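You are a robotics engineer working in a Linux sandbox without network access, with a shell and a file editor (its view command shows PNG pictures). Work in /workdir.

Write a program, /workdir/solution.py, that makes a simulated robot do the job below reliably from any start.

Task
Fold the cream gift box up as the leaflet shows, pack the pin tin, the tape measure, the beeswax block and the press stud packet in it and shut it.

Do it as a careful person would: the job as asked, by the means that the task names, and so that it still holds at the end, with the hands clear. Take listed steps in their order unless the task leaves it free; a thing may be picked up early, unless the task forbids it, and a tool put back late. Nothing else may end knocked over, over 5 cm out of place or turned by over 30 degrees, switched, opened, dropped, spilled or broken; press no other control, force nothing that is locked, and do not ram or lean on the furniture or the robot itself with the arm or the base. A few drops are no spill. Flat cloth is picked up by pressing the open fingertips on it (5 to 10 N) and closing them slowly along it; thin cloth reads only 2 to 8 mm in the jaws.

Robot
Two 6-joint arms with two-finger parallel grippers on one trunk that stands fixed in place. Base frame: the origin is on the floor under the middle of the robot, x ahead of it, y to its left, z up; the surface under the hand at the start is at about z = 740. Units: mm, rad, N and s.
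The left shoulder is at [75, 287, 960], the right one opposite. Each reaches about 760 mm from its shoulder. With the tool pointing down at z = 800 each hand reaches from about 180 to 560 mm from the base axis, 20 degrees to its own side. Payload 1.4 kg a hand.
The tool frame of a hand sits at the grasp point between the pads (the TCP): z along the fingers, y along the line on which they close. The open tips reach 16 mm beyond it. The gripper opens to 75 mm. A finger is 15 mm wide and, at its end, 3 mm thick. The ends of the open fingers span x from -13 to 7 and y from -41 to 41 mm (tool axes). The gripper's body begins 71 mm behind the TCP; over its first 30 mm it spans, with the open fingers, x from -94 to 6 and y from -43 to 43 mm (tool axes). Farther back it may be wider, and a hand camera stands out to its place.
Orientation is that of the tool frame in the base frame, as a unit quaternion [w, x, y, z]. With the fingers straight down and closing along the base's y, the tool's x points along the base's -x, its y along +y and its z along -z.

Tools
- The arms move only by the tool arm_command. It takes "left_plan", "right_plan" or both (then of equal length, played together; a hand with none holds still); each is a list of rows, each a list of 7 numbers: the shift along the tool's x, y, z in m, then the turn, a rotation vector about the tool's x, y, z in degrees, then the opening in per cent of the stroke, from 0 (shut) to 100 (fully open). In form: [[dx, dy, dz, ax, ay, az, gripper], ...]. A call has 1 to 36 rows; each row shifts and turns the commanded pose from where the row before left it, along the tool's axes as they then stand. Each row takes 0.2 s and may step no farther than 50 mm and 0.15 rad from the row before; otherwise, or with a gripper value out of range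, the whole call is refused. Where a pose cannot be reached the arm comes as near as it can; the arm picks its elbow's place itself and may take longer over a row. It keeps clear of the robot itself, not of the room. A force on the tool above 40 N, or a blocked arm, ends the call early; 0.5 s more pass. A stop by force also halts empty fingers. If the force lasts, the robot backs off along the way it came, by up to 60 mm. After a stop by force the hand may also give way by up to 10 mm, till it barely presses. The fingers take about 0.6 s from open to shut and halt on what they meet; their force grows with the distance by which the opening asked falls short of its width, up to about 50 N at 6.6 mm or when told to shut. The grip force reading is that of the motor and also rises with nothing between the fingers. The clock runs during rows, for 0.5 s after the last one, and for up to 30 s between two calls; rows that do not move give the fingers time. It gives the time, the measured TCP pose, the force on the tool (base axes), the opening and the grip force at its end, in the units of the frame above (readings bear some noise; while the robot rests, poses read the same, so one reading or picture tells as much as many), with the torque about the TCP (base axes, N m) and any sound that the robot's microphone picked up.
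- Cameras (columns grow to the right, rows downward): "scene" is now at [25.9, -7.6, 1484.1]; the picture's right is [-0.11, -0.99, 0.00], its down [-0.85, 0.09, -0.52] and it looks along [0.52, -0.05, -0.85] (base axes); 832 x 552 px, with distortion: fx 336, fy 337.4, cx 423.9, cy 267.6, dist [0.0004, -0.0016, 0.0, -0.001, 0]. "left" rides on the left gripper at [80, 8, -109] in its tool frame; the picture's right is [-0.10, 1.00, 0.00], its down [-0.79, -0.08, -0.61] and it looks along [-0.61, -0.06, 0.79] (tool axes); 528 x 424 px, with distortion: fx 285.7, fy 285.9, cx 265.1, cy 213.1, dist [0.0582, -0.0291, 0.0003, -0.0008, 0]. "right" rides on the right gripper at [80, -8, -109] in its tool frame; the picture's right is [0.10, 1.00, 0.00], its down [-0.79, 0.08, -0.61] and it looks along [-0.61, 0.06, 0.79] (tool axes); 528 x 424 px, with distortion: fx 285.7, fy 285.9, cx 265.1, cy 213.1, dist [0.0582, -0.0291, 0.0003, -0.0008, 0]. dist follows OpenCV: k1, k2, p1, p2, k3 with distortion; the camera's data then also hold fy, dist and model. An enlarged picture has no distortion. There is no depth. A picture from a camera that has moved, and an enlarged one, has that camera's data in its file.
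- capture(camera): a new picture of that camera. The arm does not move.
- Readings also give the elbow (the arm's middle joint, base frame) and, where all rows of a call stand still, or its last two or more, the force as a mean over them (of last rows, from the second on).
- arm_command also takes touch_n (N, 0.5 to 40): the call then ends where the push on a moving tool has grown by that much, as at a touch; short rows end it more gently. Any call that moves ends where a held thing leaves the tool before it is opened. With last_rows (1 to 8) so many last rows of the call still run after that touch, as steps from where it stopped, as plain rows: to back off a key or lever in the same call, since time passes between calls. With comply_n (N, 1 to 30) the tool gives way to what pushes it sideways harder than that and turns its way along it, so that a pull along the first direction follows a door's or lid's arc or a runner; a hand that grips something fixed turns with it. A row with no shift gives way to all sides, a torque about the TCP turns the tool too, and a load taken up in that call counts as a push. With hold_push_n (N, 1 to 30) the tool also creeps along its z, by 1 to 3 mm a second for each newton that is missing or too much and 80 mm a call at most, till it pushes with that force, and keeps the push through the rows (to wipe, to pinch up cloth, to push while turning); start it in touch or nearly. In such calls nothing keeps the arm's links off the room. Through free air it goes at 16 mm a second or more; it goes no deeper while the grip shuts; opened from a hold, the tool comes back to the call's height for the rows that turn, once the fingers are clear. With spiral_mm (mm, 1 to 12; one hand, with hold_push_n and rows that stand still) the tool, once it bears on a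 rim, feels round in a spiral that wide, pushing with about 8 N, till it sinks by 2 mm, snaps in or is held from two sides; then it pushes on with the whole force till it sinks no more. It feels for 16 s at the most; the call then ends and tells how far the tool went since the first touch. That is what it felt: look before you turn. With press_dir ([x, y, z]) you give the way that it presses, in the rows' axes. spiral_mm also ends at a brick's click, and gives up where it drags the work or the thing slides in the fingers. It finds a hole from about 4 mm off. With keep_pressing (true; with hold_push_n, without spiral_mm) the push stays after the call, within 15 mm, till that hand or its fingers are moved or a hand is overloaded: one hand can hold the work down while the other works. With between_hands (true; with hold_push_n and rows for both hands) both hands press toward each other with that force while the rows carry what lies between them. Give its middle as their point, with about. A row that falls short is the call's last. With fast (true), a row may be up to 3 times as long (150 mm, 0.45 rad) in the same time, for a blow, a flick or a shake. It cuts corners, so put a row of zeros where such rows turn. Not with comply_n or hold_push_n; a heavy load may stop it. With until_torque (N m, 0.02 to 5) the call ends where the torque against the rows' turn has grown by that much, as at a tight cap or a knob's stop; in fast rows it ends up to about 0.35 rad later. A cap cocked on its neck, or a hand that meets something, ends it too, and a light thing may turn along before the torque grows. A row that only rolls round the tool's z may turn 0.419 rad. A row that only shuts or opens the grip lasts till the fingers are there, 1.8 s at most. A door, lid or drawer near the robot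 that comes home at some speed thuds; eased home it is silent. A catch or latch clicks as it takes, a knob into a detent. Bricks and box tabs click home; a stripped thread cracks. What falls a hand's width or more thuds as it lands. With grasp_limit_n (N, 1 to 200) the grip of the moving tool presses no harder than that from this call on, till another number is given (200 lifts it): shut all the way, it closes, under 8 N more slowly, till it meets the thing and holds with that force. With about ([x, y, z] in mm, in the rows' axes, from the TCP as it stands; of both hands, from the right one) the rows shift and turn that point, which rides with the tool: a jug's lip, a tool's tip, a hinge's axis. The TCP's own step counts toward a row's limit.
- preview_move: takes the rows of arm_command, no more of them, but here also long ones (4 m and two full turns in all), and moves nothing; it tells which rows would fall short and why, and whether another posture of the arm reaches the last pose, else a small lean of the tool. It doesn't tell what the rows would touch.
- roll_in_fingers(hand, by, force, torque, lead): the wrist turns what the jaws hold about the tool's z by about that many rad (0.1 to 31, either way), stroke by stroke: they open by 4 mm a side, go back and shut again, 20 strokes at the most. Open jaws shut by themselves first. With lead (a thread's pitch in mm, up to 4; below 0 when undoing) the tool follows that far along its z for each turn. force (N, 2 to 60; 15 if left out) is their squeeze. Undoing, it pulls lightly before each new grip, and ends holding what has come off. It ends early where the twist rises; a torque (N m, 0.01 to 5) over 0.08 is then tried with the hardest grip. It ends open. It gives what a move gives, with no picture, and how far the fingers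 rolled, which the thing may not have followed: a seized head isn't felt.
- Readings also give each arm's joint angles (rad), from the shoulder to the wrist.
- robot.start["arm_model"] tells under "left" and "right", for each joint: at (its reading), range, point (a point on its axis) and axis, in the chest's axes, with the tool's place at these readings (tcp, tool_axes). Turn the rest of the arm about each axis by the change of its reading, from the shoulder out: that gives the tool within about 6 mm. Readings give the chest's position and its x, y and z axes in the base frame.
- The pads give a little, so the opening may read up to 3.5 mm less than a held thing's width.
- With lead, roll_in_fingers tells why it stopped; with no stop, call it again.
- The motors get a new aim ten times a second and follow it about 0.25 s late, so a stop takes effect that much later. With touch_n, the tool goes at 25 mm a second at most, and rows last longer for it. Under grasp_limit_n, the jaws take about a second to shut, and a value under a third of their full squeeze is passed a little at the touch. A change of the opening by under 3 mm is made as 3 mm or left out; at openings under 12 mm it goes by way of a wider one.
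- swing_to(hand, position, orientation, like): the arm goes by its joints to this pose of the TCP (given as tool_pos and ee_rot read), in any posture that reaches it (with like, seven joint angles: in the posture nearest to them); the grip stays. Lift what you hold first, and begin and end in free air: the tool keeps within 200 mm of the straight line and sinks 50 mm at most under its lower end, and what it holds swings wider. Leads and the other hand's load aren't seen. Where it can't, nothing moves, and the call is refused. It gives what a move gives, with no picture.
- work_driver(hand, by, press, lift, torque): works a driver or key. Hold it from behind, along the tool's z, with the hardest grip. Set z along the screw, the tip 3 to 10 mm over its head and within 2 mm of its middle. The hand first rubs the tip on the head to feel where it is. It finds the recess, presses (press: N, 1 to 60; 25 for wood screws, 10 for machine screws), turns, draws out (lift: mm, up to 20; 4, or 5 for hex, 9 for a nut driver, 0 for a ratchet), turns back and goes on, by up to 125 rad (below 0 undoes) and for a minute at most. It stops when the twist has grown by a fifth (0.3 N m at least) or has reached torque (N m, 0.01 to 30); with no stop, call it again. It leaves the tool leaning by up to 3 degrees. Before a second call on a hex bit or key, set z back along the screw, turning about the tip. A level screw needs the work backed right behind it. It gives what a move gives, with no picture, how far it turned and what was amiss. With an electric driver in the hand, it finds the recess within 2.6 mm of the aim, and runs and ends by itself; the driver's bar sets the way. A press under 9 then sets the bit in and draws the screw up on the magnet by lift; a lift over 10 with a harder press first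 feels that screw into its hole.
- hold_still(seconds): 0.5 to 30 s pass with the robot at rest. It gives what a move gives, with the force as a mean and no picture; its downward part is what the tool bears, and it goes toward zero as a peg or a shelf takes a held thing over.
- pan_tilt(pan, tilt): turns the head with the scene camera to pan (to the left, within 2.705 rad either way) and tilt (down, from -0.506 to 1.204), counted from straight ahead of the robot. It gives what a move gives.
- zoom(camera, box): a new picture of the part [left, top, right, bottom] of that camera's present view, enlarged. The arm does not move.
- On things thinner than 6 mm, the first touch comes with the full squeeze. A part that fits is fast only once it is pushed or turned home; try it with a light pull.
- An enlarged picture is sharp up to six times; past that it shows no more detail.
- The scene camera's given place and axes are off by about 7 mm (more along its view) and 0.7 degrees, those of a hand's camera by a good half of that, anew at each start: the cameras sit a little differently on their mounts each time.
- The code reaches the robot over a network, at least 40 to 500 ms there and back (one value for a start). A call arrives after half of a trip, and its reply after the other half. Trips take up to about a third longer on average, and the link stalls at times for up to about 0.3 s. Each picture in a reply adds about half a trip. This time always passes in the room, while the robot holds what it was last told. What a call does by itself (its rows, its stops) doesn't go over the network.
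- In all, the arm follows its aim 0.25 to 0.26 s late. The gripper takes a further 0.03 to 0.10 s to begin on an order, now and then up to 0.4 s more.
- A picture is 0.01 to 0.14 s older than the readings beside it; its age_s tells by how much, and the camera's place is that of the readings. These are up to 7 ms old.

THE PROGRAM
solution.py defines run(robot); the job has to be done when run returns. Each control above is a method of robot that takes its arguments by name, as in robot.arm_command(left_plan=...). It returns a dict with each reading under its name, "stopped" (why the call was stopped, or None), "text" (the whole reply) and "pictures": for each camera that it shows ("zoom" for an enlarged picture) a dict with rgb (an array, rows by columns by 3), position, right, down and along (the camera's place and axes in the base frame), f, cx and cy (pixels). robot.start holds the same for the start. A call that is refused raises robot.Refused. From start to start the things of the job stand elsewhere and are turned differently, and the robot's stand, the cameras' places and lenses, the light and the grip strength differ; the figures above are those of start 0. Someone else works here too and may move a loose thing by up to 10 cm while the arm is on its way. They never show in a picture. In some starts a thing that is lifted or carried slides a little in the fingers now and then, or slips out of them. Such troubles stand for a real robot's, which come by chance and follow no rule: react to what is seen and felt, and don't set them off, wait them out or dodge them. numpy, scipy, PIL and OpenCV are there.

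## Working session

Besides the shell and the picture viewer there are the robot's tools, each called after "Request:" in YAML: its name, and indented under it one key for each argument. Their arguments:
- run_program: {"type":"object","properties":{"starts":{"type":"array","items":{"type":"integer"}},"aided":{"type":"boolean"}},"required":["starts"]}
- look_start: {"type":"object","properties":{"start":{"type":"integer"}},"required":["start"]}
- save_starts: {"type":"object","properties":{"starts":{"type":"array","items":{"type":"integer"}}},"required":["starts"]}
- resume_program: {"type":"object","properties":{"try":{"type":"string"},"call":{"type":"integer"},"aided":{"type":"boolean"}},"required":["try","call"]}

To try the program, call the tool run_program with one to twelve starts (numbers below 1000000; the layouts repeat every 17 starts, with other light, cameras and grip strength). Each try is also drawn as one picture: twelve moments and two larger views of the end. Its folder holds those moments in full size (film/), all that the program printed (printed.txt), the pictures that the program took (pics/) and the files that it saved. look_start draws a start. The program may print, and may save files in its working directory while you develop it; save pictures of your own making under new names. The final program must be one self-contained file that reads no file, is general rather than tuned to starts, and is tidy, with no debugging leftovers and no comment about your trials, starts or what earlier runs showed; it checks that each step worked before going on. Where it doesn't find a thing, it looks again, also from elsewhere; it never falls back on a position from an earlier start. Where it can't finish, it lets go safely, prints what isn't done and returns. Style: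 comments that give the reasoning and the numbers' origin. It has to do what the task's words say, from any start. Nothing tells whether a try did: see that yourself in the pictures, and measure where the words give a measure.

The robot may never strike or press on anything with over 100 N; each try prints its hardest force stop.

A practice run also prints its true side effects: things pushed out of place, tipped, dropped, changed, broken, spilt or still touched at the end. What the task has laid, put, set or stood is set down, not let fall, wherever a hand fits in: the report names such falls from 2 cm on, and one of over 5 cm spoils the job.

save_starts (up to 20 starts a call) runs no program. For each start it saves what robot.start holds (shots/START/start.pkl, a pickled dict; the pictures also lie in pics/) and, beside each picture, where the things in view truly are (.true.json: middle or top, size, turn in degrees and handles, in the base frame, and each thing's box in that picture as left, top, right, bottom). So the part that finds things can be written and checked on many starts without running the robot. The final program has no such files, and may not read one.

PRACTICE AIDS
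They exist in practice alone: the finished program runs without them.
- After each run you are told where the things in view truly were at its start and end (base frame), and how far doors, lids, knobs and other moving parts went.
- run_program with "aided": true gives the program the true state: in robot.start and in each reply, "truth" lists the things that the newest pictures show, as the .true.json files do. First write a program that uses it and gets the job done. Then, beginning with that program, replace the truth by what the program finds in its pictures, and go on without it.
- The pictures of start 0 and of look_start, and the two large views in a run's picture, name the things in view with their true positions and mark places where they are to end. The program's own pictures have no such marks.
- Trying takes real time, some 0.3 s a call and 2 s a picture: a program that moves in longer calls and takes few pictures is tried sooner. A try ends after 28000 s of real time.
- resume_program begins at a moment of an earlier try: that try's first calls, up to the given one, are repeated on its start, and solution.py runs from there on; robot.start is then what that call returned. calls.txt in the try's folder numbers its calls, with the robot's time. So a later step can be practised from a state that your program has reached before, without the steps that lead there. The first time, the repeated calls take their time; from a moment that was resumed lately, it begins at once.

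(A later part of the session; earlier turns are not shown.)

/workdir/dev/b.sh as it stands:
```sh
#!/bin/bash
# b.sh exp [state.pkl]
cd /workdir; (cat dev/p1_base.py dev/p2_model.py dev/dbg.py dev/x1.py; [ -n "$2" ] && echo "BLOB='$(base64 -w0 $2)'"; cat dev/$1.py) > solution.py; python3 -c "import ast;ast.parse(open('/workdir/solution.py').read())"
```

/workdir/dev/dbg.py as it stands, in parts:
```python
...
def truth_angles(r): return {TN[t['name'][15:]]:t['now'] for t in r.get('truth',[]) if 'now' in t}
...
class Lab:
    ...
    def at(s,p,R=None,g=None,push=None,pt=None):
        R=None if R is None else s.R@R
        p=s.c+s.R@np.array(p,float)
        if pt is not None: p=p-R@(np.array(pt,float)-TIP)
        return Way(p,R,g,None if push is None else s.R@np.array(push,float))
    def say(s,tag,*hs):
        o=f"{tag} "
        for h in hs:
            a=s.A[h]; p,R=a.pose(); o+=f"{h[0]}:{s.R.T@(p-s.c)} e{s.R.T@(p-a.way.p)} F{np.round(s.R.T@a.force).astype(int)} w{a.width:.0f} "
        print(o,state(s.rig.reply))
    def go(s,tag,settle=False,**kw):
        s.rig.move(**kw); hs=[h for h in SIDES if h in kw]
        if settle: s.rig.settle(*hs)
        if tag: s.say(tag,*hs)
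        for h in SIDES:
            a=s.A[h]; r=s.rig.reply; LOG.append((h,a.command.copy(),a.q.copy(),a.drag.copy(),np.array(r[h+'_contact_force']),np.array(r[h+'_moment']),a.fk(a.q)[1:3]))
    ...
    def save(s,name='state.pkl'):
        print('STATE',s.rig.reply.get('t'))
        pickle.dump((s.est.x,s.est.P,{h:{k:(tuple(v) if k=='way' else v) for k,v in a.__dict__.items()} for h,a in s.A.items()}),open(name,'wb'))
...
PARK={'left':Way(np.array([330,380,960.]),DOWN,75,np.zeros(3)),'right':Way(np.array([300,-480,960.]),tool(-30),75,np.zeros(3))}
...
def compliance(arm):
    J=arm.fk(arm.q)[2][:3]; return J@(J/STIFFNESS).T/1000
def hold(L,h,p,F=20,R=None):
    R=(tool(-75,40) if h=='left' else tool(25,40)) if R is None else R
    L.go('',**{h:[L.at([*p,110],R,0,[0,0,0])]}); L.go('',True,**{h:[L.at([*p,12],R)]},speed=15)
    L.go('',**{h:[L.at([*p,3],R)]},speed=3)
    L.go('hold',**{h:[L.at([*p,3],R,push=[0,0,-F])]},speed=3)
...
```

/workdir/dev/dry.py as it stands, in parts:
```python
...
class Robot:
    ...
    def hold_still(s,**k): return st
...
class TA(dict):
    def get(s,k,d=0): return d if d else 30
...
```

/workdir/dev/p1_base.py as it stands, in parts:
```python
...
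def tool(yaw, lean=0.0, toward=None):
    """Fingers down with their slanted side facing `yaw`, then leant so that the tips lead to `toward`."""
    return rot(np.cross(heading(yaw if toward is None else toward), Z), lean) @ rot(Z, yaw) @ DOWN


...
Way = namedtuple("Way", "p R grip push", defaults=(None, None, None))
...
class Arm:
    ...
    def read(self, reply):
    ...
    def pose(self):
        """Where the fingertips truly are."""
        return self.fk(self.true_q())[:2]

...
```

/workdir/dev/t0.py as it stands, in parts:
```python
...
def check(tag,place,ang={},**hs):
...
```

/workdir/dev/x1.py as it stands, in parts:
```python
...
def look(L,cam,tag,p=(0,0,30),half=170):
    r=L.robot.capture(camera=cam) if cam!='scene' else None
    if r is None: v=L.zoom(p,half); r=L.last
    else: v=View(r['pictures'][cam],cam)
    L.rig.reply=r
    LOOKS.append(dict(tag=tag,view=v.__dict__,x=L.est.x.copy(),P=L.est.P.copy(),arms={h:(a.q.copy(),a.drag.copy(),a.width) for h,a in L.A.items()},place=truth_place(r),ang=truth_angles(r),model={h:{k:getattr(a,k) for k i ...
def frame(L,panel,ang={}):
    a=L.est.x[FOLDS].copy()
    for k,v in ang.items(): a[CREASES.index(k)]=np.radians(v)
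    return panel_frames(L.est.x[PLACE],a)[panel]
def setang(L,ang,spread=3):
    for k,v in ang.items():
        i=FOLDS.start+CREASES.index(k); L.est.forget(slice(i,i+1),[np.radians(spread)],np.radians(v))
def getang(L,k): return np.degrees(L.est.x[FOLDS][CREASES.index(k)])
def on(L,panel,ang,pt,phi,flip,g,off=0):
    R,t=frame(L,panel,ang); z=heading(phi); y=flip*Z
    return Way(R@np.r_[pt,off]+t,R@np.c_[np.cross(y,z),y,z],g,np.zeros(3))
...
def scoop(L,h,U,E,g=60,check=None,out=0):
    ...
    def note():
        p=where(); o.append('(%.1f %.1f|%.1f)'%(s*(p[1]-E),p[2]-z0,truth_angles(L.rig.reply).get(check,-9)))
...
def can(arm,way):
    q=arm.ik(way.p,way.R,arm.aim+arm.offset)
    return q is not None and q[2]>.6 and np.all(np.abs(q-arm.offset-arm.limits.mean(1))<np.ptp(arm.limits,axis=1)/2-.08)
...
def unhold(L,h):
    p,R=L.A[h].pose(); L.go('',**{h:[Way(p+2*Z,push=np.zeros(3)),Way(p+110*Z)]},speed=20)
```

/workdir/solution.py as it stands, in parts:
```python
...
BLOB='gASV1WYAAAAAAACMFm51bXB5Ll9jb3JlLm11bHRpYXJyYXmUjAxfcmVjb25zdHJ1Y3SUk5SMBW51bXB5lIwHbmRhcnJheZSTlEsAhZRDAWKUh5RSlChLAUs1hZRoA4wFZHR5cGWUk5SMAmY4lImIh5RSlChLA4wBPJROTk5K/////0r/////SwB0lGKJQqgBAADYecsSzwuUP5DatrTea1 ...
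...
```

```bash
cd /workdir; cat dev/dbg.py dev/x1.py dev/e12.py dev/e13.py dev/coll.py dev/t0.py dev/dry.py dev/mont.py
```

```text
import pickle
LOG=[]
np.set_printoptions(precision=1, suppress=True, linewidth=220)
TN={'back wall':'back','front wall':'front','right side':'near','left side':'far','wall top':'rim','inner wall':'inner','right back ear':'near back ear','right front ear':'near front ear','left back ear':'far back ear','left front ear':'far front ear','right lid wing':'near wing','left lid wing':'far wing','lid':'lid','lid flap':'flap'}
def truth_place(r):
    t=[t for t in r.get('truth',[]) if t['name']=='cream gift box']
    return np.array([*t[0]['centre'][:2],np.radians((t[0]['yaw'])%360-180)]) if t else None
def truth_angles(r): return {TN[t['name'][15:]]:t['now'] for t in r.get('truth',[]) if 'now' in t}
def state(r):
    t=[t for t in r.get('truth',[]) if t['name']=='cream gift box']
    return str([(*x['centre'],x['yaw']%360-180,x['tilt']) for x in t])+str({k:round(v,1) if abs(v)<10 else int(v) for k,v in truth_angles(r).items() if abs(v)>0.15})
class Lab:
    def __init__(s,robot,blob=None):
        if blob:
            import base64
            x,P,A,*sc=pickle.loads(base64.b64decode(blob)); s.robot=robot; s.rig=Rig.__new__(Rig); s.rig.robot=robot; s.rig.reply=robot.start; s.A=s.rig.arms={}
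            for h,d in A.items(): s.A[h]=Arm.__new__(Arm); s.A[h].__dict__.update(d); s.A[h].way=Way(*d['way'])
            s.est=Estimate(s.rig); s.est.x,s.est.P=x,P; s.scene=s.view('scene'); return
        s.robot=robot; s.rig=Rig(robot); s.est=Estimate(s.rig); s.scene=View(robot.start['pictures']['scene'],'scene'); s.A=s.rig.arms
        p=truth_place(robot.start)
        if p is not None: s.est.forget(PLACE,[3,3,.02],p)
    @property
    def R(s): return turn(Z*s.est.x[PLACE][2])
    @property
    def c(s): return np.r_[s.est.x[PLACE][:2],TABLE_Z]
    def at(s,p,R=None,g=None,push=None,pt=None):
        R=None if R is None else s.R@R
        p=s.c+s.R@np.array(p,float)
        if pt is not None: p=p-R@(np.array(pt,float)-TIP)
        return Way(p,R,g,None if push is None else s.R@np.array(push,float))
    def say(s,tag,*hs):
        o=f"{tag} "
        for h in hs:
            a=s.A[h]; p,R=a.pose(); o+=f"{h[0]}:{s.R.T@(p-s.c)} e{s.R.T@(p-a.way.p)} F{np.round(s.R.T@a.force).astype(int)} w{a.width:.0f} "
        print(o,state(s.rig.reply))
    def go(s,tag,settle=False,**kw):
        s.rig.move(**kw); hs=[h for h in SIDES if h in kw]
        if settle: s.rig.settle(*hs)
        if tag: s.say(tag,*hs)
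        for h in SIDES:
            a=s.A[h]; r=s.rig.reply; LOG.append((h,a.command.copy(),a.q.copy(),a.drag.copy(),np.array(r[h+'_contact_force']),np.array(r[h+'_moment']),a.fk(a.q)[1:3]))
    def view(s,cam):
        return View(s.robot.capture(camera=cam)['pictures'][cam],cam)
    def zoom(s,p=(0,0,30),half=170):
        v=s.scene; l=(s.c+s.R@np.array(p,float)-v.p)@v.R; c=v.pixels(l); h=v.f[0]*half/l[2]
        r=s.robot.zoom(camera='scene',box=[int(max(0,c[0]-1.5*h)),int(max(0,c[1]-h)),int(min(831,c[0]+1.5*h)),int(min(551,c[1]+h))])
        print('   zoom',state(r)); s.last=r; return View(r['pictures']['zoom'],'scene')
    def calibrate(s):
        e=s.est; park={'left':Way(np.array([330,380,960.]),DOWN,75),'right':Way(np.array([300,-480,960.]),tool(-30),75)}
        s.rig.move(left=[park['left']],right=[park['right']],speed=40)
        print('scene',e.see_outline(s.zoom((0,-70,0),220),48))
        for h,sg in (('right',-1),('left',1)):
            for k,(dx,dy,z,dyaw,dl) in enumerate(((0,0,130,0,0),(30,40,110,-55,10),(-20,40,110,55,10),(0,60,90,0,25))):
                P=s.c+[dx,dy*sg+30*sg-30,z]; d=P[:2]-[60,sg*300]; az=np.degrees(np.arctan2(d[1],d[0])); r=np.linalg.norm(d)
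                s.rig.move(**{h:[Way(P,tool(az+dyaw,np.clip((r-380)/6,0,30)+dl,az))]},speed=40,rest=2); s.rig.settle(h,within=3)
                v=s.view(h); f=e.see_fingertips(v); n=e.see_outline(v,48)
                print(h,f,n,'%.2f'%np.median(np.abs(e.fitted[1])),e.x[OFFSET[h]]*1000,e.x[MOUNT[h]][:3],e.x[PLACE]*[1,1,57.3])
            s.rig.move(**{h:[park[h]]},speed=40)
    def save(s,name='state.pkl'):
        print('STATE',s.rig.reply.get('t'))
        pickle.dump((s.est.x,s.est.P,{h:{k:(tuple(v) if k=='way' else v) for k,v in a.__dict__.items()} for h,a in s.A.items()}),open(name,'wb'))
    def tipzoom(s,h,pt=(0,0,16),half=44):
        v=View(s.robot.start['pictures'][h],h) if h in s.robot.start.get('pictures',{}) else None
        sg=1 if h=='left' else -1
        d=np.array(pt,float)-[80,8*sg,-109]; Rc=np.array([[-.1*sg,1,0],[-.79,-.08*sg,-.61],[-.61,-.06*sg,.79]]); l=Rc@d
        c=np.array([265,213])+286*l[:2]/l[2]
        r=s.robot.zoom(camera=h,box=[int(c[0]-half),int(c[1]-half*.8),int(c[0]+half),int(c[1]+half*.8)]); s.rig.reply=r; return View(r['pictures']['zoom'],h)
def run(robot):
    try: work(robot)
    finally: pickle.dump(LOG,open('log.pkl','wb'))
def radial(side,p,least=0,more=0):
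    d=p[:2]-[60,300 if side=='left' else -300]; az=np.degrees(np.arctan2(d[1],d[0]))
    return tool(az,max(least,np.clip((np.linalg.norm(d)-440)/4.2,0,46))+more)
PARK={'left':Way(np.array([330,380,960.]),DOWN,75,np.zeros(3)),'right':Way(np.array([300,-480,960.]),tool(-30),75,np.zeros(3))}
def slide(L,goal,F=7):
    a=L.est.x[PLACE].copy(); b=np.array([goal[0],goal[1],np.radians(goal[2])]); spots={'left':(0,105),'right':(0,-200)}
    def way(h,pl,z,f=0):
        p=np.r_[pl[:2],740+z]+turn(Z*pl[2])@np.r_[spots[h],0]; return Way(p,radial(h,p,15),0,np.array([0,0,-f]))
    L.go('',True,**{h:[way(h,a,70),way(h,a,10)] for h in SIDES})
    L.go('press',**{h:[way(h,a,2,F)] for h in SIDES},speed=3)
    p0={h:L.A[h].pose()[0] for h in SIDES}; Rb=turn(Z*a[2]); spots={h:(Rb.T@(p0[h]-np.r_[a[:2],0]))[:2] for h in SIDES}
    L.go('',**{h:[way(h,a+(b-a)*k,2,F) for k in (.25,.5,.75,1)] for h in SIDES},speed=8)
    for _ in range(3):
        e={h:(way(h,b,2).p-L.A[h].pose()[0])*[1,1,0] for h in SIDES}; print('  lag',e['left'][:2],e['right'][:2],state(L.rig.reply))
        if max(np.linalg.norm(x) for x in e.values())<4: break
        L.go('',**{h:[Way(L.A[h].way.p+e[h])] for h in SIDES},speed=5)
    p1={h:L.A[h].pose()[0] for h in SIDES}
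    L.go('',**{h:[Way(p1[h]+3*Z,push=np.zeros(3)),Way(p1[h]+70*Z)] for h in SIDES},speed=15)
    L.go('',**{h:[PARK[h]] for h in SIDES})
    L.est.forget(PLACE,[10,10,.05],b); print(L.est.see_outline(L.zoom((0,-70,0),220),24),L.est.x[PLACE]*[1,1,57.3])
def compliance(arm):
    J=arm.fk(arm.q)[2][:3]; return J@(J/STIFFNESS).T/1000
def hold(L,h,p,F=20,R=None):
    R=(tool(-75,40) if h=='left' else tool(25,40)) if R is None else R
    L.go('',**{h:[L.at([*p,110],R,0,[0,0,0])]}); L.go('',True,**{h:[L.at([*p,12],R)]},speed=15)
    L.go('',**{h:[L.at([*p,3],R)]},speed=3)
    L.go('hold',**{h:[L.at([*p,3],R,push=[0,0,-F])]},speed=3)
def point(L,h,pt):
    p,R=L.A[h].pose(); return L.R.T@(p+R@(np.array(pt)-TIP)-L.c)
SPRING=26.7
LOOKS=[]
def look(L,cam,tag,p=(0,0,30),half=170):
    r=L.robot.capture(camera=cam) if cam!='scene' else None
    if r is None: v=L.zoom(p,half); r=L.last
    else: v=View(r['pictures'][cam],cam)
    L.rig.reply=r
    LOOKS.append(dict(tag=tag,view=v.__dict__,x=L.est.x.copy(),P=L.est.P.copy(),arms={h:(a.q.copy(),a.drag.copy(),a.width) for h,a in L.A.items()},place=truth_place(r),ang=truth_angles(r),model={h:{k:getattr(a,k) for k in ('q0','points','axes','R0','tip0')} for h,a in L.A.items()})); pickle.dump(LOOKS,open('looks.pkl','wb')); return v
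def frame(L,panel,ang={}):
    a=L.est.x[FOLDS].copy()
    for k,v in ang.items(): a[CREASES.index(k)]=np.radians(v)
    return panel_frames(L.est.x[PLACE],a)[panel]
def setang(L,ang,spread=3):
    for k,v in ang.items():
        i=FOLDS.start+CREASES.index(k); L.est.forget(slice(i,i+1),[np.radians(spread)],np.radians(v))
def getang(L,k): return np.degrees(L.est.x[FOLDS][CREASES.index(k)])
def on(L,panel,ang,pt,phi,flip,g,off=0):
    R,t=frame(L,panel,ang); z=heading(phi); y=flip*Z
    return Way(R@np.r_[pt,off]+t,R@np.c_[np.cross(y,z),y,z],g,np.zeros(3))
def axis(L,crease):
    w=PANELS[crease][2]; return frame(L,crease)[0]@np.array([w[1],-w[0],0.])
def bend(L,h,panel,crease,rest,tag=''):
    """gripped: turn crease till it would rest at `rest`, come back to there"""
    arm=L.A[h]; a0=getang(L,crease); p0,R0=arm.pose(); Rf,tf=frame(L,panel); ax=axis(L,crease); sg=np.sign(rest-a0)
    def way(a):
        R,t=frame(L,panel,{crease:a}); S=R@Rf.T; return Way(S@(p0-tf)+t,S@R0)
    now=lambda:a0+np.degrees(rotvec(arm.pose()[1]@R0.T)@ax)
    top=rest+sg*SPRING
    while not can(arm,way(top+sg*2)): top-=sg*2
    cmd=top
    L.go('',**{h:[way(a) for a in np.linspace(a0,top,2+int(abs(top-a0)/8))[1:]]},speed=8,spin=.1)
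    o=f'{crease} {a0:.0f}->{top:.0f}: {now():.1f}/{truth_angles(L.rig.reply).get(crease,-9)}'
    for _ in range(2):
        if sg*(top-now())<1.5: break
        cmd+=np.clip(top-now(),-3,3); L.go('',**{h:[way(cmd)]},speed=8,spin=.1); o+=f' {now():.1f}/{truth_angles(L.rig.reply).get(crease,-9)}'
    rest=now()-sg*SPRING
    L.go('',**{h:[way(a) for a in np.linspace(cmd,rest,4)[1:]]},speed=8,spin=.1); setang(L,{crease:rest})
    print(o,f'back {now():.1f}/{truth_angles(L.rig.reply).get(crease,-9)} e',L.R.T@(arm.pose()[0]-arm.way.p),'w',arm.width)
def scoop(L,h,U,E,g=60,check=None,out=0):
    s=1 if h=='right' else -1; pt=(6*(out>0),-s*g/2,16); z0=0; arm=L.A[h]
    where=lambda:point(L,h,pt)
    a=lambda d,z,l=7:L.at([U,E+s*d,z+z0],tool(0,l,90*s)@rot(Y,-out),g,[0,0,0],pt=pt)
    go=lambda *w,**k:L.go('',k.pop('settle',False),**{h:list(w)},**k)
    def note():
        p=where(); o.append('(%.1f %.1f|%.1f)'%(s*(p[1]-E),p[2]-z0,truth_angles(L.rig.reply).get(check,-9)))
    go(a(-14,80))
    c=L.R.T@compliance(arm)@L.R@Y*s; k=.5*c[2]/c[1]*s; print('c',c,k)
    for n in range(3):
        o=[]
        for stroke in range(2):
            go(a(-9,10),a(-8,5),speed=8,settle=True)
            go(a(-6,-5),speed=2); note(); z0=where()[2]
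            go(a(0,-3),a(10,-2),a(15,5*k-1),speed=3); note()
            go(a(15,3+15*k),speed=1.2,rest=0); note()
            if stroke==0: go(a(0,3),a(-8,5),speed=3,rest=0); note(); o.append('\n')
        for over,z,l in ((15,5,15),(15,8,30),(15,10,45),(22,10,50),(30,12,50)):
            go(a(over,z+15*k,l),speed=1.5,spin=.08,rest=0); note()
        print('z0 %.1f'%z0,*o)
        if truth_angles(L.rig.reply).get(check,0)>8: return
        go(a(-20,30),speed=10)
    raise Trouble('scoop')
def can(arm,way):
    q=arm.ik(way.p,way.R,arm.aim+arm.offset)
    return q is not None and q[2]>.6 and np.all(np.abs(q-arm.offset-arm.limits.mean(1))<np.ptp(arm.limits,axis=1)/2-.08)
def side_wall(L,h,wall,ear,strokes):
    s=1 if h=='right' else -1; pt=(-129*s,-105*s)
    scoop(L,h,-130 if s>0 else 122,-136.3*s,check=ear,out=0 if s>0 else 10)
    look(L,h,'scooped')
    w=lambda ang,ga,g,off=0:on(L,ear,ang,pt,90*s-ga,s,g,off)
    L.go('ear',**{h:[w({ear:a},0,g,g/2-1) for a,g in zip(np.linspace(40,46+SPRING,9),np.linspace(55,16,9))]},speed=5)
    L.go('',**{h:[w({ear:45},0,16)]},speed=5); setang(L,{ear:45})
    for n in range(7):
        th=getang(L,wall)
        if th>87: break
        ga=next(g for g in np.arange(min(1.13*th+6,88),th-25,-3) if can(L.A[h],w({},g,16))); print('   ga',ga)
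        L.go('',True,**{h:[w({},ga,16)]},speed=8)
        L.go('',**{h:[Way(None,grip=0)]},rest=3)
        bend(L,h,ear,wall,min(90,ga+(48 if s>0 else 52)-SPRING))
        L.go('',**{h:[Way(None,grip=16)]},rest=2)
        look(L,h,wall); t=truth_angles(L.rig.reply); print('   rest',t.get(wall),t.get(ear)); setang(L,{wall:t.get(wall,getang(L,wall))})
    p,R=L.A[h].pose(); L.go('out',**{h:[Way(p-45*R[:,2]),Way(p-45*R[:,2]+50*Z)]},speed=15)
def unhold(L,h):
    p,R=L.A[h].pose(); L.go('',**{h:[Way(p+2*Z,push=np.zeros(3)),Way(p+110*Z)]},speed=20)
def work(robot):
    L=Lab(robot,BLOB); at=L.at
    hold(L,'left',(-15,40),14,tool(-80,33))
    side_wall(L,'right','near','near back ear',6)
    unhold(L,'left'); L.go('',left=[at([60,150,130],tool(-40,20))]); look(L,'left','near up'); look(L,'scene','near up'); L.save('s1.pkl')
    hold(L,'right',(15,-40),14,tool(55,28))
    side_wall(L,'left','far','far front ear',2)
    unhold(L,'right'); look(L,'left','walls up'); look(L,'right','walls up'); L.go('',**{h:[PARK[h]] for h in SIDES}); look(L,'scene','walls up'); L.save()
def work(robot):
    L=Lab(robot,BLOB); at=L.at; ear='near back ear'
    hold(L,'left',(-15,50),14,tool(-80,33))
    scoop(L,'right',-130,-136.3,check=ear)
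    A=lambda:truth_angles(L.rig.reply).get(ear,-9)
    w=lambda ang,g,off:on(L,ear,{ear:ang},(-129,-105),90,1,g,off)
    L.go('',right=[w(a,60,29) for a in (45,60,75,85)],speed=5); p=A()
    L.go('',right=[at([-129,-120,45],tool(0,20,90),60,pt=(0,-30,16)),at([-129,-150,90],tool(0,20,90),60)],speed=10); L.go('',right=[Way(None,grip=0)]); print('peak',p,'rest',A())
    R=tool(0,30,90)
    def P(a,off=3,s=48):
        t=np.radians(a); return at([-126,-77.3-s*np.cos(t)-off*np.sin(t),.8+s*np.sin(t)-off*np.cos(t)],R,0)
    for peak,wait in ((95,0),(95,0),(95,20),(125,0),(145,0),(145,20),(160,0),(175,0)):
        a0=A(); arc=np.arange(a0-15,peak+1,8)
        L.go('',right=[at([-126,-150,80],R,0),P(a0-15,12)]+[P(a) for a in arc]+[P(peak)],speed=8); p=A()
        if wait: L.rig.note(robot.hold_still(seconds=wait))
        p2=A()
        L.go('',right=[P(a) for a in arc[::-1]]+[P(a0-15,12),at([-126,-150,80],R,0)],speed=10); r=A()
        L.rig.note(robot.hold_still(seconds=5))
        print(peak,wait,'peak',p,p2,'rest',r,A(),'law %.1f'%(.66*(p2-16)))
# offline clearance model (exec'ed after p1,p2)
def hand_cloud(w):
    F=[]
    for z in np.arange(15,-62,-7.):
        t=np.interp(z,[-55,-10,16],[27,7,2]); x0=np.interp(z,[-60,-30,16],[-94,-48,-6])
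        for x in np.linspace(x0,7,2+int((7-x0)/9)):
            for s in (1,-1): F+=[(x,s*w/2,z,0),(x,s*(w/2+t),z,0)]
    B=[(x,y,z,6) for x in np.linspace(-88,0,6) for y in np.linspace(-41,41,6) for z in (-77,-86)]
    B+=[(-44,0,z,29) for z in (-110,-125,-140)]
    C=[(x,0,-119,7) for x in np.arange(-10,80,12)]+[(86,0,-116,17)]
    return [np.array(a,float) for a in (F,B,C)]
def cloud(arm,q,w):
    p,R,J,pts=arm.fk(q); ax=J[3:].T; o={}
    for n,a in zip(('finger','body','cam'),hand_cloud(w)): o[n]=np.c_[p+(a[:,:3]-TIP)@R.T,a[:,3]]
    c5=pts[4]+ax[4]*39.4
    m=[np.r_[c5-ax[4]*d,30] for d in (0,20,40,58)]
    m+=[np.r_[c5-ax[4]*55*(1-k)+(pts[3]-c5)*k,30] for k in (.3,.6)]
    m+=[np.r_[pts[3]+ax[3]*d,33] for d in (-15,15)]
    o['wrist']=np.array(m)
    o['arm']=np.array([np.r_[pts[3]+(pts[2]-pts[3])*k,36] for k in np.linspace(.1,1,8)])
    return o
def dist(a,b):
    d=np.linalg.norm(a[:,None,:3]-b[None,:,:3],axis=2)-a[:,None,3]-b[None,:,3]; return d.min()
def panel_dist(a,frames):
    out={}
    for n,(R,t) in frames.items():
        l=(a[:,:3]-t)@R; P=np.array(PANELS[n][3],float); Q=np.roll(P,-1,0); e=Q-P
        k=np.clip(((l[:,None,:2]-P)*e).sum(2)/((e*e).sum(1)+1e-9),0,1); d=np.linalg.norm(l[:,None,:2]-P-k[...,None]*e,axis=2).min(1)
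        cr=((P[:,1]>l[:,None,1])!=(Q[:,1]>l[:,None,1]))&(l[:,None,0]<P[:,0]+(l[:,None,1]-P[:,1])*e[:,0]/np.where(e[:,1]==0,1,e[:,1]))
        d[cr.sum(1)%2==1]=0
        out[n]=(np.hypot(d,l[:,2])-a[:,3]-.8).min()
    return out
def clear(arms,qs,ws,frames=None):
    C={h:cloud(arms[h],qs[h],ws[h]) for h in qs}; o={}
    if len(C)==2:
        d,n=min((dist(a,b),i+'-'+j) for i,a in C['left'].items() for j,b in C['right'].items()); o['hands']=(d,n)
    for h,c in C.items():
        o[h[0]+'tab']=min(((a[:,2]-a[:,3]).min()-740,n) for n,a in c.items() if n!='finger')
        o[h[0]+'slab']=min(((np.linalg.norm(np.maximum(0,np.c_[a[:,0]-150,a[:,2]-845,np.abs(a[:,1])-450]),axis=1)-a[:,3]).min(),n) for n,a in c.items())
        o[h[0]+'leaf']=min((((560-a[:,0])*.866+(a[:,2]-740)*.5-a[:,3]+1000*(a[:,1]>60)+1000*(a[:,2]>1040)).min(),n) for n,a in c.items())
        if frames: o[h[0]+'box']=min((d,n+'-'+k) for n,a in c.items() if n!='finger' for k,d in panel_dist(a,frames).items())
    return o
import pickle
exec(open('/workdir/dev/p1_base.py').read()); exec(open('/workdir/dev/p2_model.py').read()); exec(open('/workdir/dev/coll.py').read())
np.set_printoptions(precision=0,suppress=True,linewidth=200)
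st=pickle.load(open('/workdir/shots/0/start.pkl','rb')); A={h:Arm(st,h) for h in SIDES}
def check(tag,place,ang={},**hs):
    Rb=rot(Z,place[2]); c=np.array([place[0],place[1],740.]); qs={}; ws={}; o=tag+': '
    for h,(p,R,w,*pt) in hs.items():
        R=Rb@R; p=c+Rb@np.array(p,float)
        if pt: p=p-R@(np.array(pt[0],float)-TIP)
        a=A[h]; az=np.arctan2(p[1]-a.points[0][1],p[0]-60); q=a.ik(p,R,np.array([az*np.sign(a.axes[0][2]),.7,1.8,.6,1.57,0]))
        if q is None or (q<a.limits[:,0]).any() or (q>a.limits[:,1]).any(): o+=f'{h} UNREACHABLE {None if q is None else q*57.3} '; continue
        qs[h]=q; ws[h]=w; o+=f'{h[0]}{q*57.3} '
    fr=panel_frames([place[0],place[1],np.radians(place[2])],np.radians([ang.get(k,0) for k in CREASES]))
    print(o,' '.join(f'{k}={d:.0f}({n})' for k,(d,n) in clear(A,qs,ws,fr).items() if d<(60 if k=='hands' else 25)))
def grip_pose(place,ang,panel,pt,phi,flip=1):
    """tool in world: tips at pt on panel, pointing along heading phi of flat blank, y = flip*normal"""
    R,t=panel_frames([place[0],place[1],np.radians(place[2])],np.radians([ang.get(k,0) for k in CREASES]))[panel]
    z=heading(phi); y=flip*Z; return R@np.r_[pt,0]+t, R@np.c_[np.cross(y,z),y,z]
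def box_pose(place,p,R):
    Rb=rot(Z,place[2]); return np.array([place[0],place[1],740.])+Rb@np.array(p,float),Rb@R
def score(place,ang,skip=(),leaf=True,**hs):
    qs={};ws={}
    for h,(p,R,w) in hs.items():
        a=A[h]; az=np.arctan2(p[1]-a.points[0][1],p[0]-60); q=a.ik(p,R,np.array([az*np.sign(a.axes[0][2]),.7,1.8,.6,1.57,0]))
        if q is None: return '    X'
        bad=(q<a.limits[:,0]+.06)|(q>a.limits[:,1]-.06)
        if bad.any(): return '   j%d'%(np.argmax(bad)+1)
        qs[h]=q; ws[h]=w
    fr=panel_frames([place[0],place[1],np.radians(place[2])],np.radians([ang.get(k,0) for k in CREASES]))
    c=clear(A,qs,ws,fr); o={k[1] if k!='hands' else 'h':1e9 for k in c}
    for k,(d,n) in c.items():
        kk=k[1] if k!='hands' else 'h'; o[kk]=min(o[kk],d-(10 if kk=='h' else 0))
    if not leaf: o.pop('l')
    for h in hs:
        if h in skip: continue
        f=cloud(A[h],qs[h],ws[h])['finger']; o['f']=min(o.get('f',1e9),f[:,2].min()-740+8)
    k=min(o,key=o.get); return '%4d%s'%(min(o[k],99),k)
# dry run: ideal arms, no pictures; catches unreachable way points
import sys,pickle,json
src=open('/workdir/solution.py').read(); G={'__name__':'x'}; exec(src,G); np=G['np']
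s=int(sys.argv[1]); st=pickle.load(open(f'/workdir/shots/{s}/start.pkl','rb')); st['truth']=json.load(open(f'/workdir/shots/{s}/pics/000_scene.true.json'))['things']
class Robot:
    start=st; rows=0; calls=0
    def arm_command(s,**k): s.rows+=len(next(iter(k.values()))); s.calls+=1; return st
    def capture(s,camera): return st
    def zoom(s,**k): return dict(st,pictures={'zoom':st['pictures']['scene']})
    def hold_still(s,**k): return st
def note(s,r):
    for a in s.arms.values(): a.q=a.aim+G['BACKLASH']*a.drag; a.width=a.grip
    return r
G['Rig'].note=note; E=G['Estimate']; E.see_outline=lambda s,*a,**k:100; E.see_fingertips=lambda s,v:True; E.fitted=(0,[0]); G['print']=lambda *a,**k:None
G['Lab'].save=lambda *a:None
class TA(dict):
    def get(s,k,d=0): return d if d else 30
G['look']=lambda *a,**k:None
G['truth_angles']=lambda r:TA()
r=Robot(); G['run'](r); print('dry ok',r.calls,r.rows)
import sys,glob,cv2,numpy as np
# mont.py cols width files...
cols=int(sys.argv[1]); w=int(sys.argv[2]); fs=sys.argv[3:]
ims=[]
for f in fs:
    im=cv2.imread(f); im=cv2.resize(im,(w,int(im.shape[0]*w/im.shape[1])),interpolation=cv2.INTER_AREA)
    cv2.putText(im,f.split('/')[-1][:-4],(4,16),0,.55,(0,255,255),1); ims.append(im)
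rows=[]
for i in range(0,len(ims),cols):
    r=ims[i:i+cols]; h=max(x.shape[0] for x in r); R=np.zeros((h,w*cols,3),np.uint8)
    for j,x in enumerate(r): R[:x.shape[0],j*w:(j+1)*w]=x
    rows.append(R)
cv2.imwrite('/workdir/m1.png',np.vstack(rows))
```

```bash
cd /workdir; ls runs | tail -8; ls runs/034_start1 runs/034_start1/pics | head -60; ls start0/pics shots shots/0 shots/0/pics 2>/dev/null | head -60; ls pics
```

```text
027_start1
028_start1
029_start1
030_start1
031_start1
032_start1
033_start1
034_start1
runs/034_start1:
calls.txt
film
film.png
log.pkl
pics
printed.txt
solution.py

runs/034_start1/pics:
092_scene.json
092_scene.png
shots:
0
1
10
11
12
13
14
15
16
2
3
4
5
6
7
8
9

shots/0:
pics
start.pkl

shots/0/pics:
000_left.json
000_left.png
000_left.true.json
000_right.json
000_right.png
000_right.true.json
000_scene.json
000_scene.png
000_scene.true.json

start0/pics:
000_left.json
000_left.png
000_right.json
000_right.png
000_scene.json
000_scene.png
f001.png
f004.png
f006.png
f009.png
f011.png
f014.png
f016.png
f019.png
f021.png
f024.png
f026.png
f029.png
f031.png
f034.png
f036.png
f039.png
f041.png
f044.png
f046.png
f049.png
f051.png
f054.png
f056.png
f059.png
f061.png
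f064.png
f066.png
f069.png
f071.png
f074.png
f076.png
f079.png
f081.png
f084.png
f086.png
f089.png
f091.png
f094.png
f096.png
f099.png
f101.png
f104.png
f106.png
f109.png
f111.png
f114.png
f116.png
f119.png
f121.png
f124.png
f126.png
f129.png
f131.png
f134.png
f136.png
f139.png
```

View /workdir/start0/pics/000_scene.png

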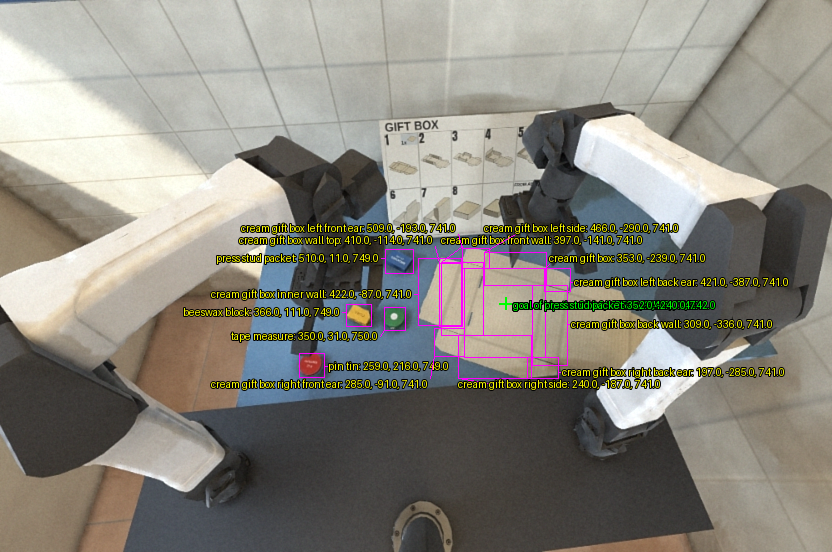

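```bash
cd /workdir; ls pics | head; ls pics | wc -l; ls start0/pics | wc -l; ls -la start0/pics | tail -5; for d in runs/*; do echo -n "$d:$(ls $d/pics 2>/dev/null| grep -c png) "; done; echo; python3 -c "
import json;d=json.load(open('shots/0/pics/000_scene.true.json'))
for t in d['things']: print(t)
print([k for k in d])"
```

```text
f001.png
f004.png
f006.png
f009.png
f011.png
f014.png
f016.png
f019.png
f021.png
f024.png
56
6
-rw-r--r-- 1 agent agent 291288 Jan  1  1970 000_left.png
-rw-r--r-- 1 agent agent    276 Jan  1  1970 000_right.json
-rw-r--r-- 1 agent agent 317105 Jan  1  1970 000_right.png
-rw-r--r-- 1 agent agent    268 Jan  1  1970 000_scene.json
-rw-r--r-- 1 agent agent 685338 Jan  1  1970 000_scene.png
runs/002_start5:10 runs/003_start5:12 runs/004_start1:12 runs/005_start1:3 runs/006_start7:12 runs/007_start1:59 runs/007_start18:59 runs/008_start7:8 runs/009_start11:17 runs/010_start11:5 runs/011_start11:4 runs/012_start11:1 runs/013_start11:1 runs/014_start11:4 runs/015_start11:13 runs/016_start11:1 runs/017_start11:1 runs/018_start11:1 runs/019_start11:1 runs/020_start11:1 runs/021_start11:2 runs/022_start11:1 runs/023_start11:3 runs/024_start11:1 runs/025_start1:3 runs/026_start1:13 runs/027_start1:5 runs/028_start1:1 runs/029_start1:1 runs/030_start1:3 runs/031_start1:1 runs/032_start1:2 runs/033_start1:11 runs/034_start1:1 
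{'name': 'cream gift box', 'centre': [353.0, -239.0, 741.0], 'size': [192.0, 159.0, 2.0], 'yaw': 156.0, 'tilt': 0, 'foot_top_z': [740.0, 742.0], 'box': [464, 268, 545, 357]}
{'name': 'pin tin', 'centre': [259.0, 216.0, 749.0], 'size': [48.0, 48.0, 19.0], 'yaw': -103.0, 'tilt': 0, 'foot_top_z': [740.0, 759.0], 'box': [299, 353, 324, 377]}
{'name': 'cream gift box inside', 'top': [352.0, -240.0, 742.0], 'size': [166.0, 126.0], 'yaw': 156.0}
{'name': 'tape measure', 'centre': [350.0, 31.0, 750.0], 'size': [54.0, 50.0, 19.0], 'yaw': 169.0, 'tilt': 0, 'foot_top_z': [740.0, 759.0], 'box': [384, 307, 405, 330]}
{'name': 'beeswax block', 'centre': [366.0, 111.0, 749.0], 'size': [55.0, 34.0, 18.0], 'yaw': 59.0, 'tilt': 0, 'foot_top_z': [740.0, 758.0], 'box': [346, 304, 371, 326]}
{'name': 'press stud packet', 'centre': [510.0, 11.0, 749.0], 'size': [60.0, 40.0, 18.0], 'yaw': 54.0, 'tilt': 0, 'foot_top_z': [740.0, 758.0], 'box': [385, 249, 413, 273]}
{'name': 'cream gift box back wall', 'centre': [309.0, -336.0, 741.0], 'moves': 'turns', 'axis': [-0.91, 0.41, 0.0], 'pivot': [320.0, -311.0, 741.0], 'now': -0.0, 'shut_open': [90.0, 0.0], 'box': [532, 285, 567, 365]}
{'name': 'cream gift box front wall', 'centre': [397.0, -141.0, 741.0], 'moves': 'turns', 'axis': [0.91, -0.41, 0.0], 'pivot': [386.0, -166.0, 741.0], 'now': -0.0, 'shut_open': [90.0, 0.0], 'box': [441, 262, 483, 335]}
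{'name': 'cream gift box right side', 'centre': [240.0, -187.0, 741.0], 'moves': 'turns', 'axis': [0.41, 0.91, 0.0], 'pivot': [266.0, -199.0, 741.0], 'now': -0.0, 'shut_open': [90.0, 0.0], 'box': [458, 335, 531, 378]}
{'name': 'cream gift box left side', 'centre': [466.0, -290.0, 741.0], 'moves': 'turns', 'axis': [-0.41, -0.91, 0.0], 'pivot': [440.0, -278.0, 741.0], 'now': -0.0, 'shut_open': [90.0, 0.0], 'box': [484, 252, 546, 285]}
{'name': 'cream gift box wall top', 'centre': [410.0, -114.0, 741.0], 'moves': 'turns', 'axis': [0.91, -0.41, 0.0], 'pivot': [409.0, -116.0, 741.0], 'now': -0.0, 'shut_open': [90.0, 0.0], 'box': [439, 263, 462, 326]}
{'name': 'cream gift box right back ear', 'centre': [197.0, -285.0, 741.0], 'handles': [[191.0, -307.0, 741.0]], 'moves': 'turns', 'axis': [-0.91, 0.41, 0.0], 'pivot': [208.0, -258.0, 741.0], 'now': 0.0, 'shut_open': [90.0, 0.0], 'box': [527, 357, 558, 378]}
{'name': 'cream gift box right front ear', 'centre': [285.0, -91.0, 741.0], 'handles': [[298.0, -72.0, 741.0]], 'moves': 'turns', 'axis': [0.91, -0.41, 0.0], 'pivot': [272.0, -117.0, 741.0], 'now': -0.0, 'shut_open': [90.0, 0.0], 'box': [434, 328, 464, 356]}
{'name': 'cream gift box left back ear', 'centre': [421.0, -387.0, 741.0], 'handles': [[402.0, -403.0, 741.0]], 'moves': 'turns', 'axis': [-0.91, 0.41, 0.0], 'pivot': [434.0, -360.0, 741.0], 'now': 0.0, 'shut_open': [90.0, 0.0], 'box': [544, 268, 570, 291]}
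{'name': 'cream gift box left front ear', 'centre': [509.0, -193.0, 741.0], 'handles': [[508.0, -167.0, 741.0]], 'moves': 'turns', 'axis': [0.91, -0.41, 0.0], 'pivot': [498.0, -220.0, 741.0], 'now': -0.0, 'shut_open': [90.0, 0.0], 'box': [462, 248, 489, 268]}
{'name': 'cream gift box inner wall', 'centre': [422.0, -87.0, 741.0], 'handles': [[430.0, -69.0, 741.0]], 'moves': 'turns', 'axis': [0.91, -0.41, 0.0], 'pivot': [411.0, -112.0, 741.0], 'now': -0.0, 'shut_open': [90.0, 0.0], 'box': [418, 258, 461, 325]}
['time_s', 'things']
```

```bash
cd /workdir; ls runs/002_start5/pics runs/003_start5/pics | grep png; python3 dev/mont.py 4 400 runs/002_start5/pics/*.png
```

```text
000_left.png
000_right.png
000_scene.png
002_scene.png
003_zoom.png
004_zoom.png
005_zoom.png
006_zoom.png
007_zoom.png
008_zoom.png
000_left.png
000_right.png
000_scene.png
023_scene.png
027_zoom.png
028_right.png
031_zoom.png
032_right.png
035_zoom.png
037_right.png
039_zoom.png
040_right.png
```

View /workdir/m1.png

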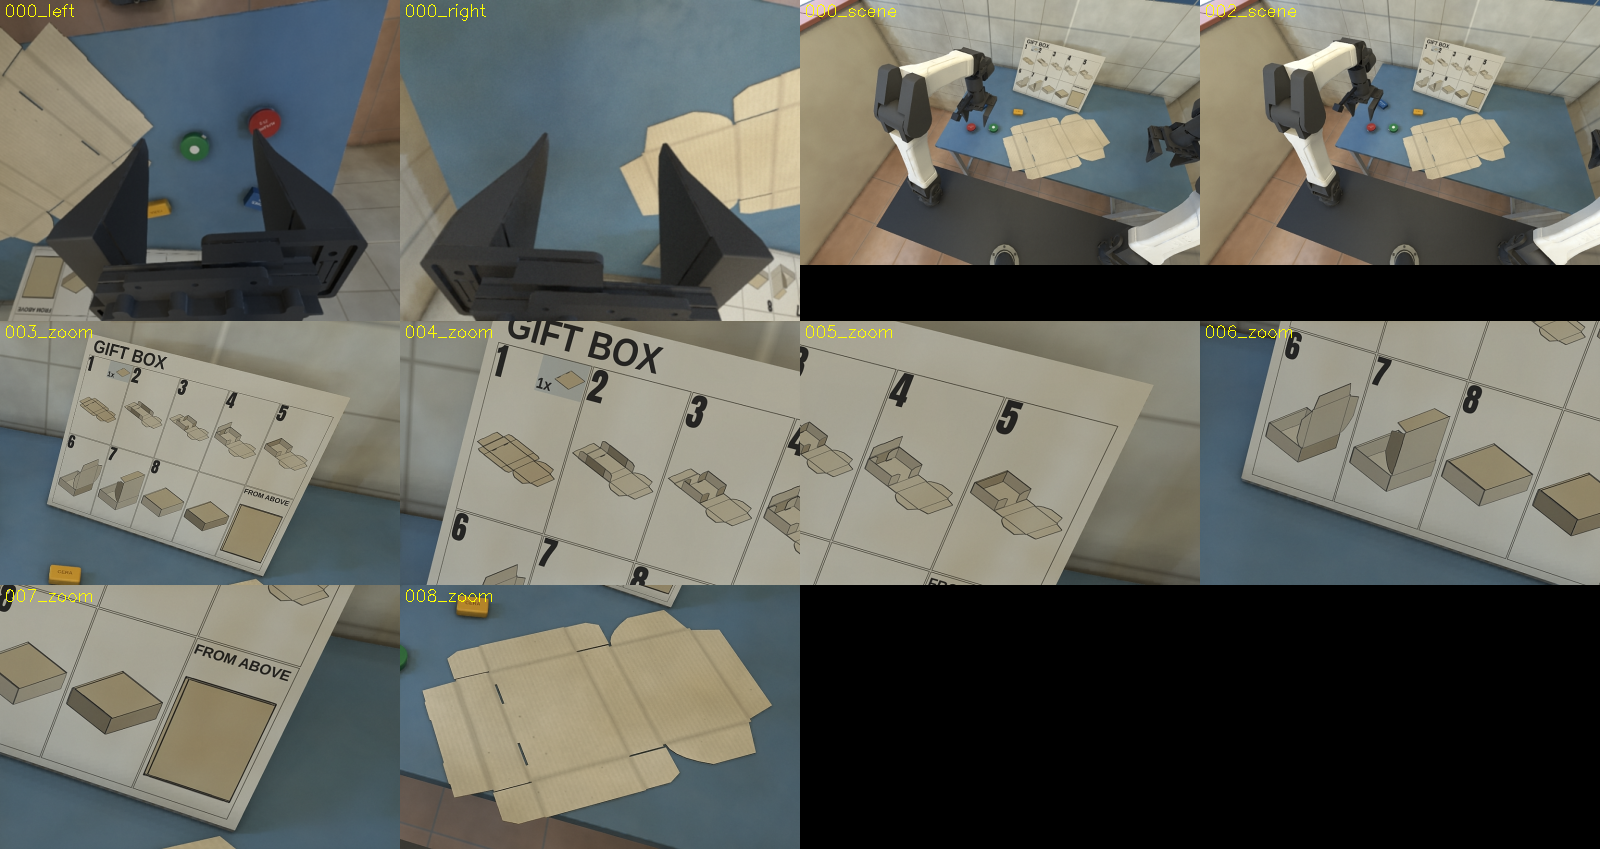

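```bash
cd /workdir; cat > dev/x2.py <<'EOF'
def TA(L,k): return truth_angles(L.rig.reply).get(k,-9)
def bear(L,h,ways,frames,most=12,gain=.8,watch=(),speed=8):
    """follow ways in contact; the push (kept in the given frames) grows with the lag"""
    arm=L.A[h]; f=np.zeros(3); done=[]; o=''
    for w,R in zip(ways,frames):
        done.append(w._replace(push=R@f)); L.go('',**{h:[done[-1]]},speed=speed)
        lag=w.p-arm.pose()[0]; f=f+gain*R.T@np.linalg.solve(compliance(arm),lag); f*=min(1,most/max(np.linalg.norm(f),1e-6))
        o+='|'+' '.join('%.0f'%TA(L,k) for k in watch)+' e%.0f,%.0f,%.0f f%.1f,%.1f,%.1f'%(*(R.T@lag),*f)
    print(o); return done
def lift_wall(L,h,wall,ear):
    s=1 if h=='right' else -1; pt=(-129*s,-105*s)
    scoop(L,h,-130 if s>0 else 122,-136.3*s,check=ear,out=0 if s>0 else 10)
    w=lambda ang,ga,g,off=0:on(L,ear,ang,pt,90*s-ga,s,g,off)
    ga=next(g for g in np.arange(6,-25,-3) if can(L.A[h],w({ear:38},g,16))); print('   ga',ga)
    L.go('ear',**{h:[w({ear:38},ga,g,g/2-1) for g in (55,40,28,16)]},speed=5); setang(L,{ear:38})
    L.go('',**{h:[w({},ga,16)]},speed=5); L.go('',**{h:[Way(None,grip=0)]},rest=3)
    arm=L.A[h]; p0,R0=arm.pose(); Rf,tf=frame(L,ear)
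    def way(a):
        R,t=frame(L,ear,{wall:a}); S=R@Rf.T; return Way(S@(p0-tf)+t,S@R0)
    top=56
    while not can(arm,way(top+2)): top-=2
    L.go('top',**{h:[way(a) for a in np.linspace(0,top,8)[1:]]},speed=8,spin=.1)
    rest=.55*(top-10)
    L.go('',**{h:[way(a) for a in np.linspace(top,rest,4)[1:]]},speed=8,spin=.1); L.go('',**{h:[Way(None,grip=24)]},rest=2)
    p,R=arm.pose(); L.go('out',**{h:[Way(p-45*R[:,2]),Way(p-45*R[:,2]+50*Z)]},speed=15); setang(L,{wall:rest,ear:17})
def push_wall(L,h,wall,peak,v=0,wait=0):
    sg=-1 if wall=='near' else 1; g=44; R=tool(-90*sg,30,70) if sg<0 else tool(-90,38,-90)
    def P(d,z): return L.at([sg*(96+d),v,z],R,g,[0,0,0],pt=(7,g/2,16))
    def arc(a):
        t=np.radians(a); return P(55*np.cos(t)+1,max(5,55*np.sin(t)-13)) if a<90 else P(42*np.cos(t)+1,42*np.sin(t)+1.6)
    a0=getang(L,wall); t=np.radians(a0); d0=55*np.cos(t)+14; z0=max(5,55*np.sin(t)-16)
    L.go('',**{h:[P(d0,85)]}); L.go('',True,**{h:[P(d0,z0)]},speed=15)
    A=np.r_[np.linspace(a0+8,peak,int((peak-a0)/11)+1),peak]
    done=bear(L,h,[arc(a) for a in A],[frame(L,wall,{wall:a})[0] for a in A],watch=(wall,wall+(' back ear' if sg<0 else ' front ear')))
    if wait: L.rig.note(L.robot.hold_still(seconds=wait))
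    L.say('peak',h)
    back=[w._replace(p=w.p+3*Z) for w,a in zip(done,A) if a>.5*peak][::-1]
    L.go('',**{h:back+[P(55*np.cos(np.radians(.5*peak))+20,48),P(30,85)]},speed=10); setang(L,{wall:.55*(peak-7.5)}); L.say('rest',h)
EOF
sed -i 's#dev/x1.py;#dev/x1.py dev/x2.py;#' dev/b.sh
cat > dev/e14.py <<'EOF'
def work(robot):
    L=Lab(robot,BLOB); at=L.at
    hold(L,'left',(15,25),14,tool(-80,33))
    lift_wall(L,'right','near','near back ear')
    push_wall(L,'right','near',158,-15)
    L.go('',right=[PARK['right']]); unhold(L,'left'); L.go('',left=[PARK['left']]); look(L,'scene','near up'); L.save('s1.pkl')
    hold(L,'right',(-15,-25),14,tool(55,28))
    lift_wall(L,'left','far','far front ear')
    push_wall(L,'left','far',158,15)
    L.go('',left=[PARK['left']]); unhold(L,'right'); L.go('',right=[PARK['right']]); look(L,'scene','walls up'); L.save()
EOF
dev/b.sh e14 runs/027_start1/state.pkl; python3 dev/dry.py 1
cat > /tmp/c.py <<'EOF'
exec(open('/workdir/dev/t0.py').read())
for pl in ((386,-109,9),(350,-110,12)):
  for a in (21,60,120,160):
    t=np.radians(a); d,z=(55*np.cos(t)+1+14*(a<30),max(5,55*np.sin(t)-13)) if a<90 else (42*np.cos(t)+1,42*np.sin(t)+1.6)
    check(f'near{a}',pl,{'near':a},right=((-96-d,-15,z),tool(90,30,70),44,(7,22,16)),left=((15,25,2),tool(-80,33),0))
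    check(f'far{a}',pl,{'near':85,'far':a},left=((96+d,15,z),tool(-90,38,-90),44,(7,22,16)),right=((-15,-25,2),tool(55,28),0))
EOF
python3 /tmp/c.py
```

```text
dry ok 92 628
near21: r[ 34.   6. 159.  -7.  69. -61.] l[ 46.  48.  94.   8.  76. -22.]  
far21: l[ 34.  68.  52.  32.  63. -40.] r[ 23.  27. 130.   1.  72. -38.]  hands=48(finger-body) lleaf=16(finger) rbox=14(cam-near back ear)
near60: r[ 30.   5. 149.   6.  68. -65.] l[ 46.  48.  94.   8.  76. -22.]  hands=41(body-finger)
far60: l[ 37.  57.  67.  27.  64. -38.] r[ 23.  27. 130.   1.  72. -38.]  hands=17(finger-body) rbox=14(cam-near back ear)
near120: r[ 26.  13. 138.  10.  66. -69.] l[ 46.  48.  94.   8.  76. -22.]  hands=-5(body-finger)
far120: l[ 41.  49.  82.  18.  67. -34.] r[ 23.  27. 130.   1.  72. -38.]  hands=-4(finger-body) rbox=14(cam-near back ear)
near160: r[ 25.  20. 134.   6.  66. -70.] l[ 46.  48.  94.   8.  76. -22.]  hands=-2(body-finger)
far160: l[ 42.  49.  87.  12.  67. -32.] r[ 23.  27. 130.   1.  72. -38.]  hands=-5(finger-body) rbox=14(cam-near back ear)
near21: r[ 37.  -0. 166.  -8.  69. -61.] l[ 50.  43. 103.   2.  80. -16.]  rslab=0(finger)
far21: l[ 36.  58.  73.  19.  66. -36.] r[ 25.  23. 138.  -2.  72. -39.]  hands=48(finger-body) rbox=14(cam-near back ear)
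near60: r[ 32.  -2. 156.   5.  68. -66.] l[ 50.  43. 103.   2.  80. -16.]  hands=41(body-finger)
far60: l[ 39.  49.  83.  17.  67. -32.] r[ 25.  23. 138.  -2.  72. -39.]  hands=17(finger-body) rbox=14(cam-near back ear)
near120: r[ 28.   7. 145.   9.  66. -70.] l[ 50.  43. 103.   2.  80. -16.]  hands=-5(body-finger)
far120: l[ 44.  43.  94.  10.  70. -28.] r[ 25.  23. 138.  -2.  72. -39.]  hands=-4(finger-body) rbox=14(cam-near back ear)
near160: r[ 27.  15. 142.   4.  66. -71.] l[ 50.  43. 103.   2.  80. -16.]  hands=-2(body-finger)
far160: l[ 46.  44.  98.   4.  71. -26.] r[ 25.  23. 138.  -2.  72. -39.]  hands=-5(finger-body) rbox=14(cam-near back ear)
```

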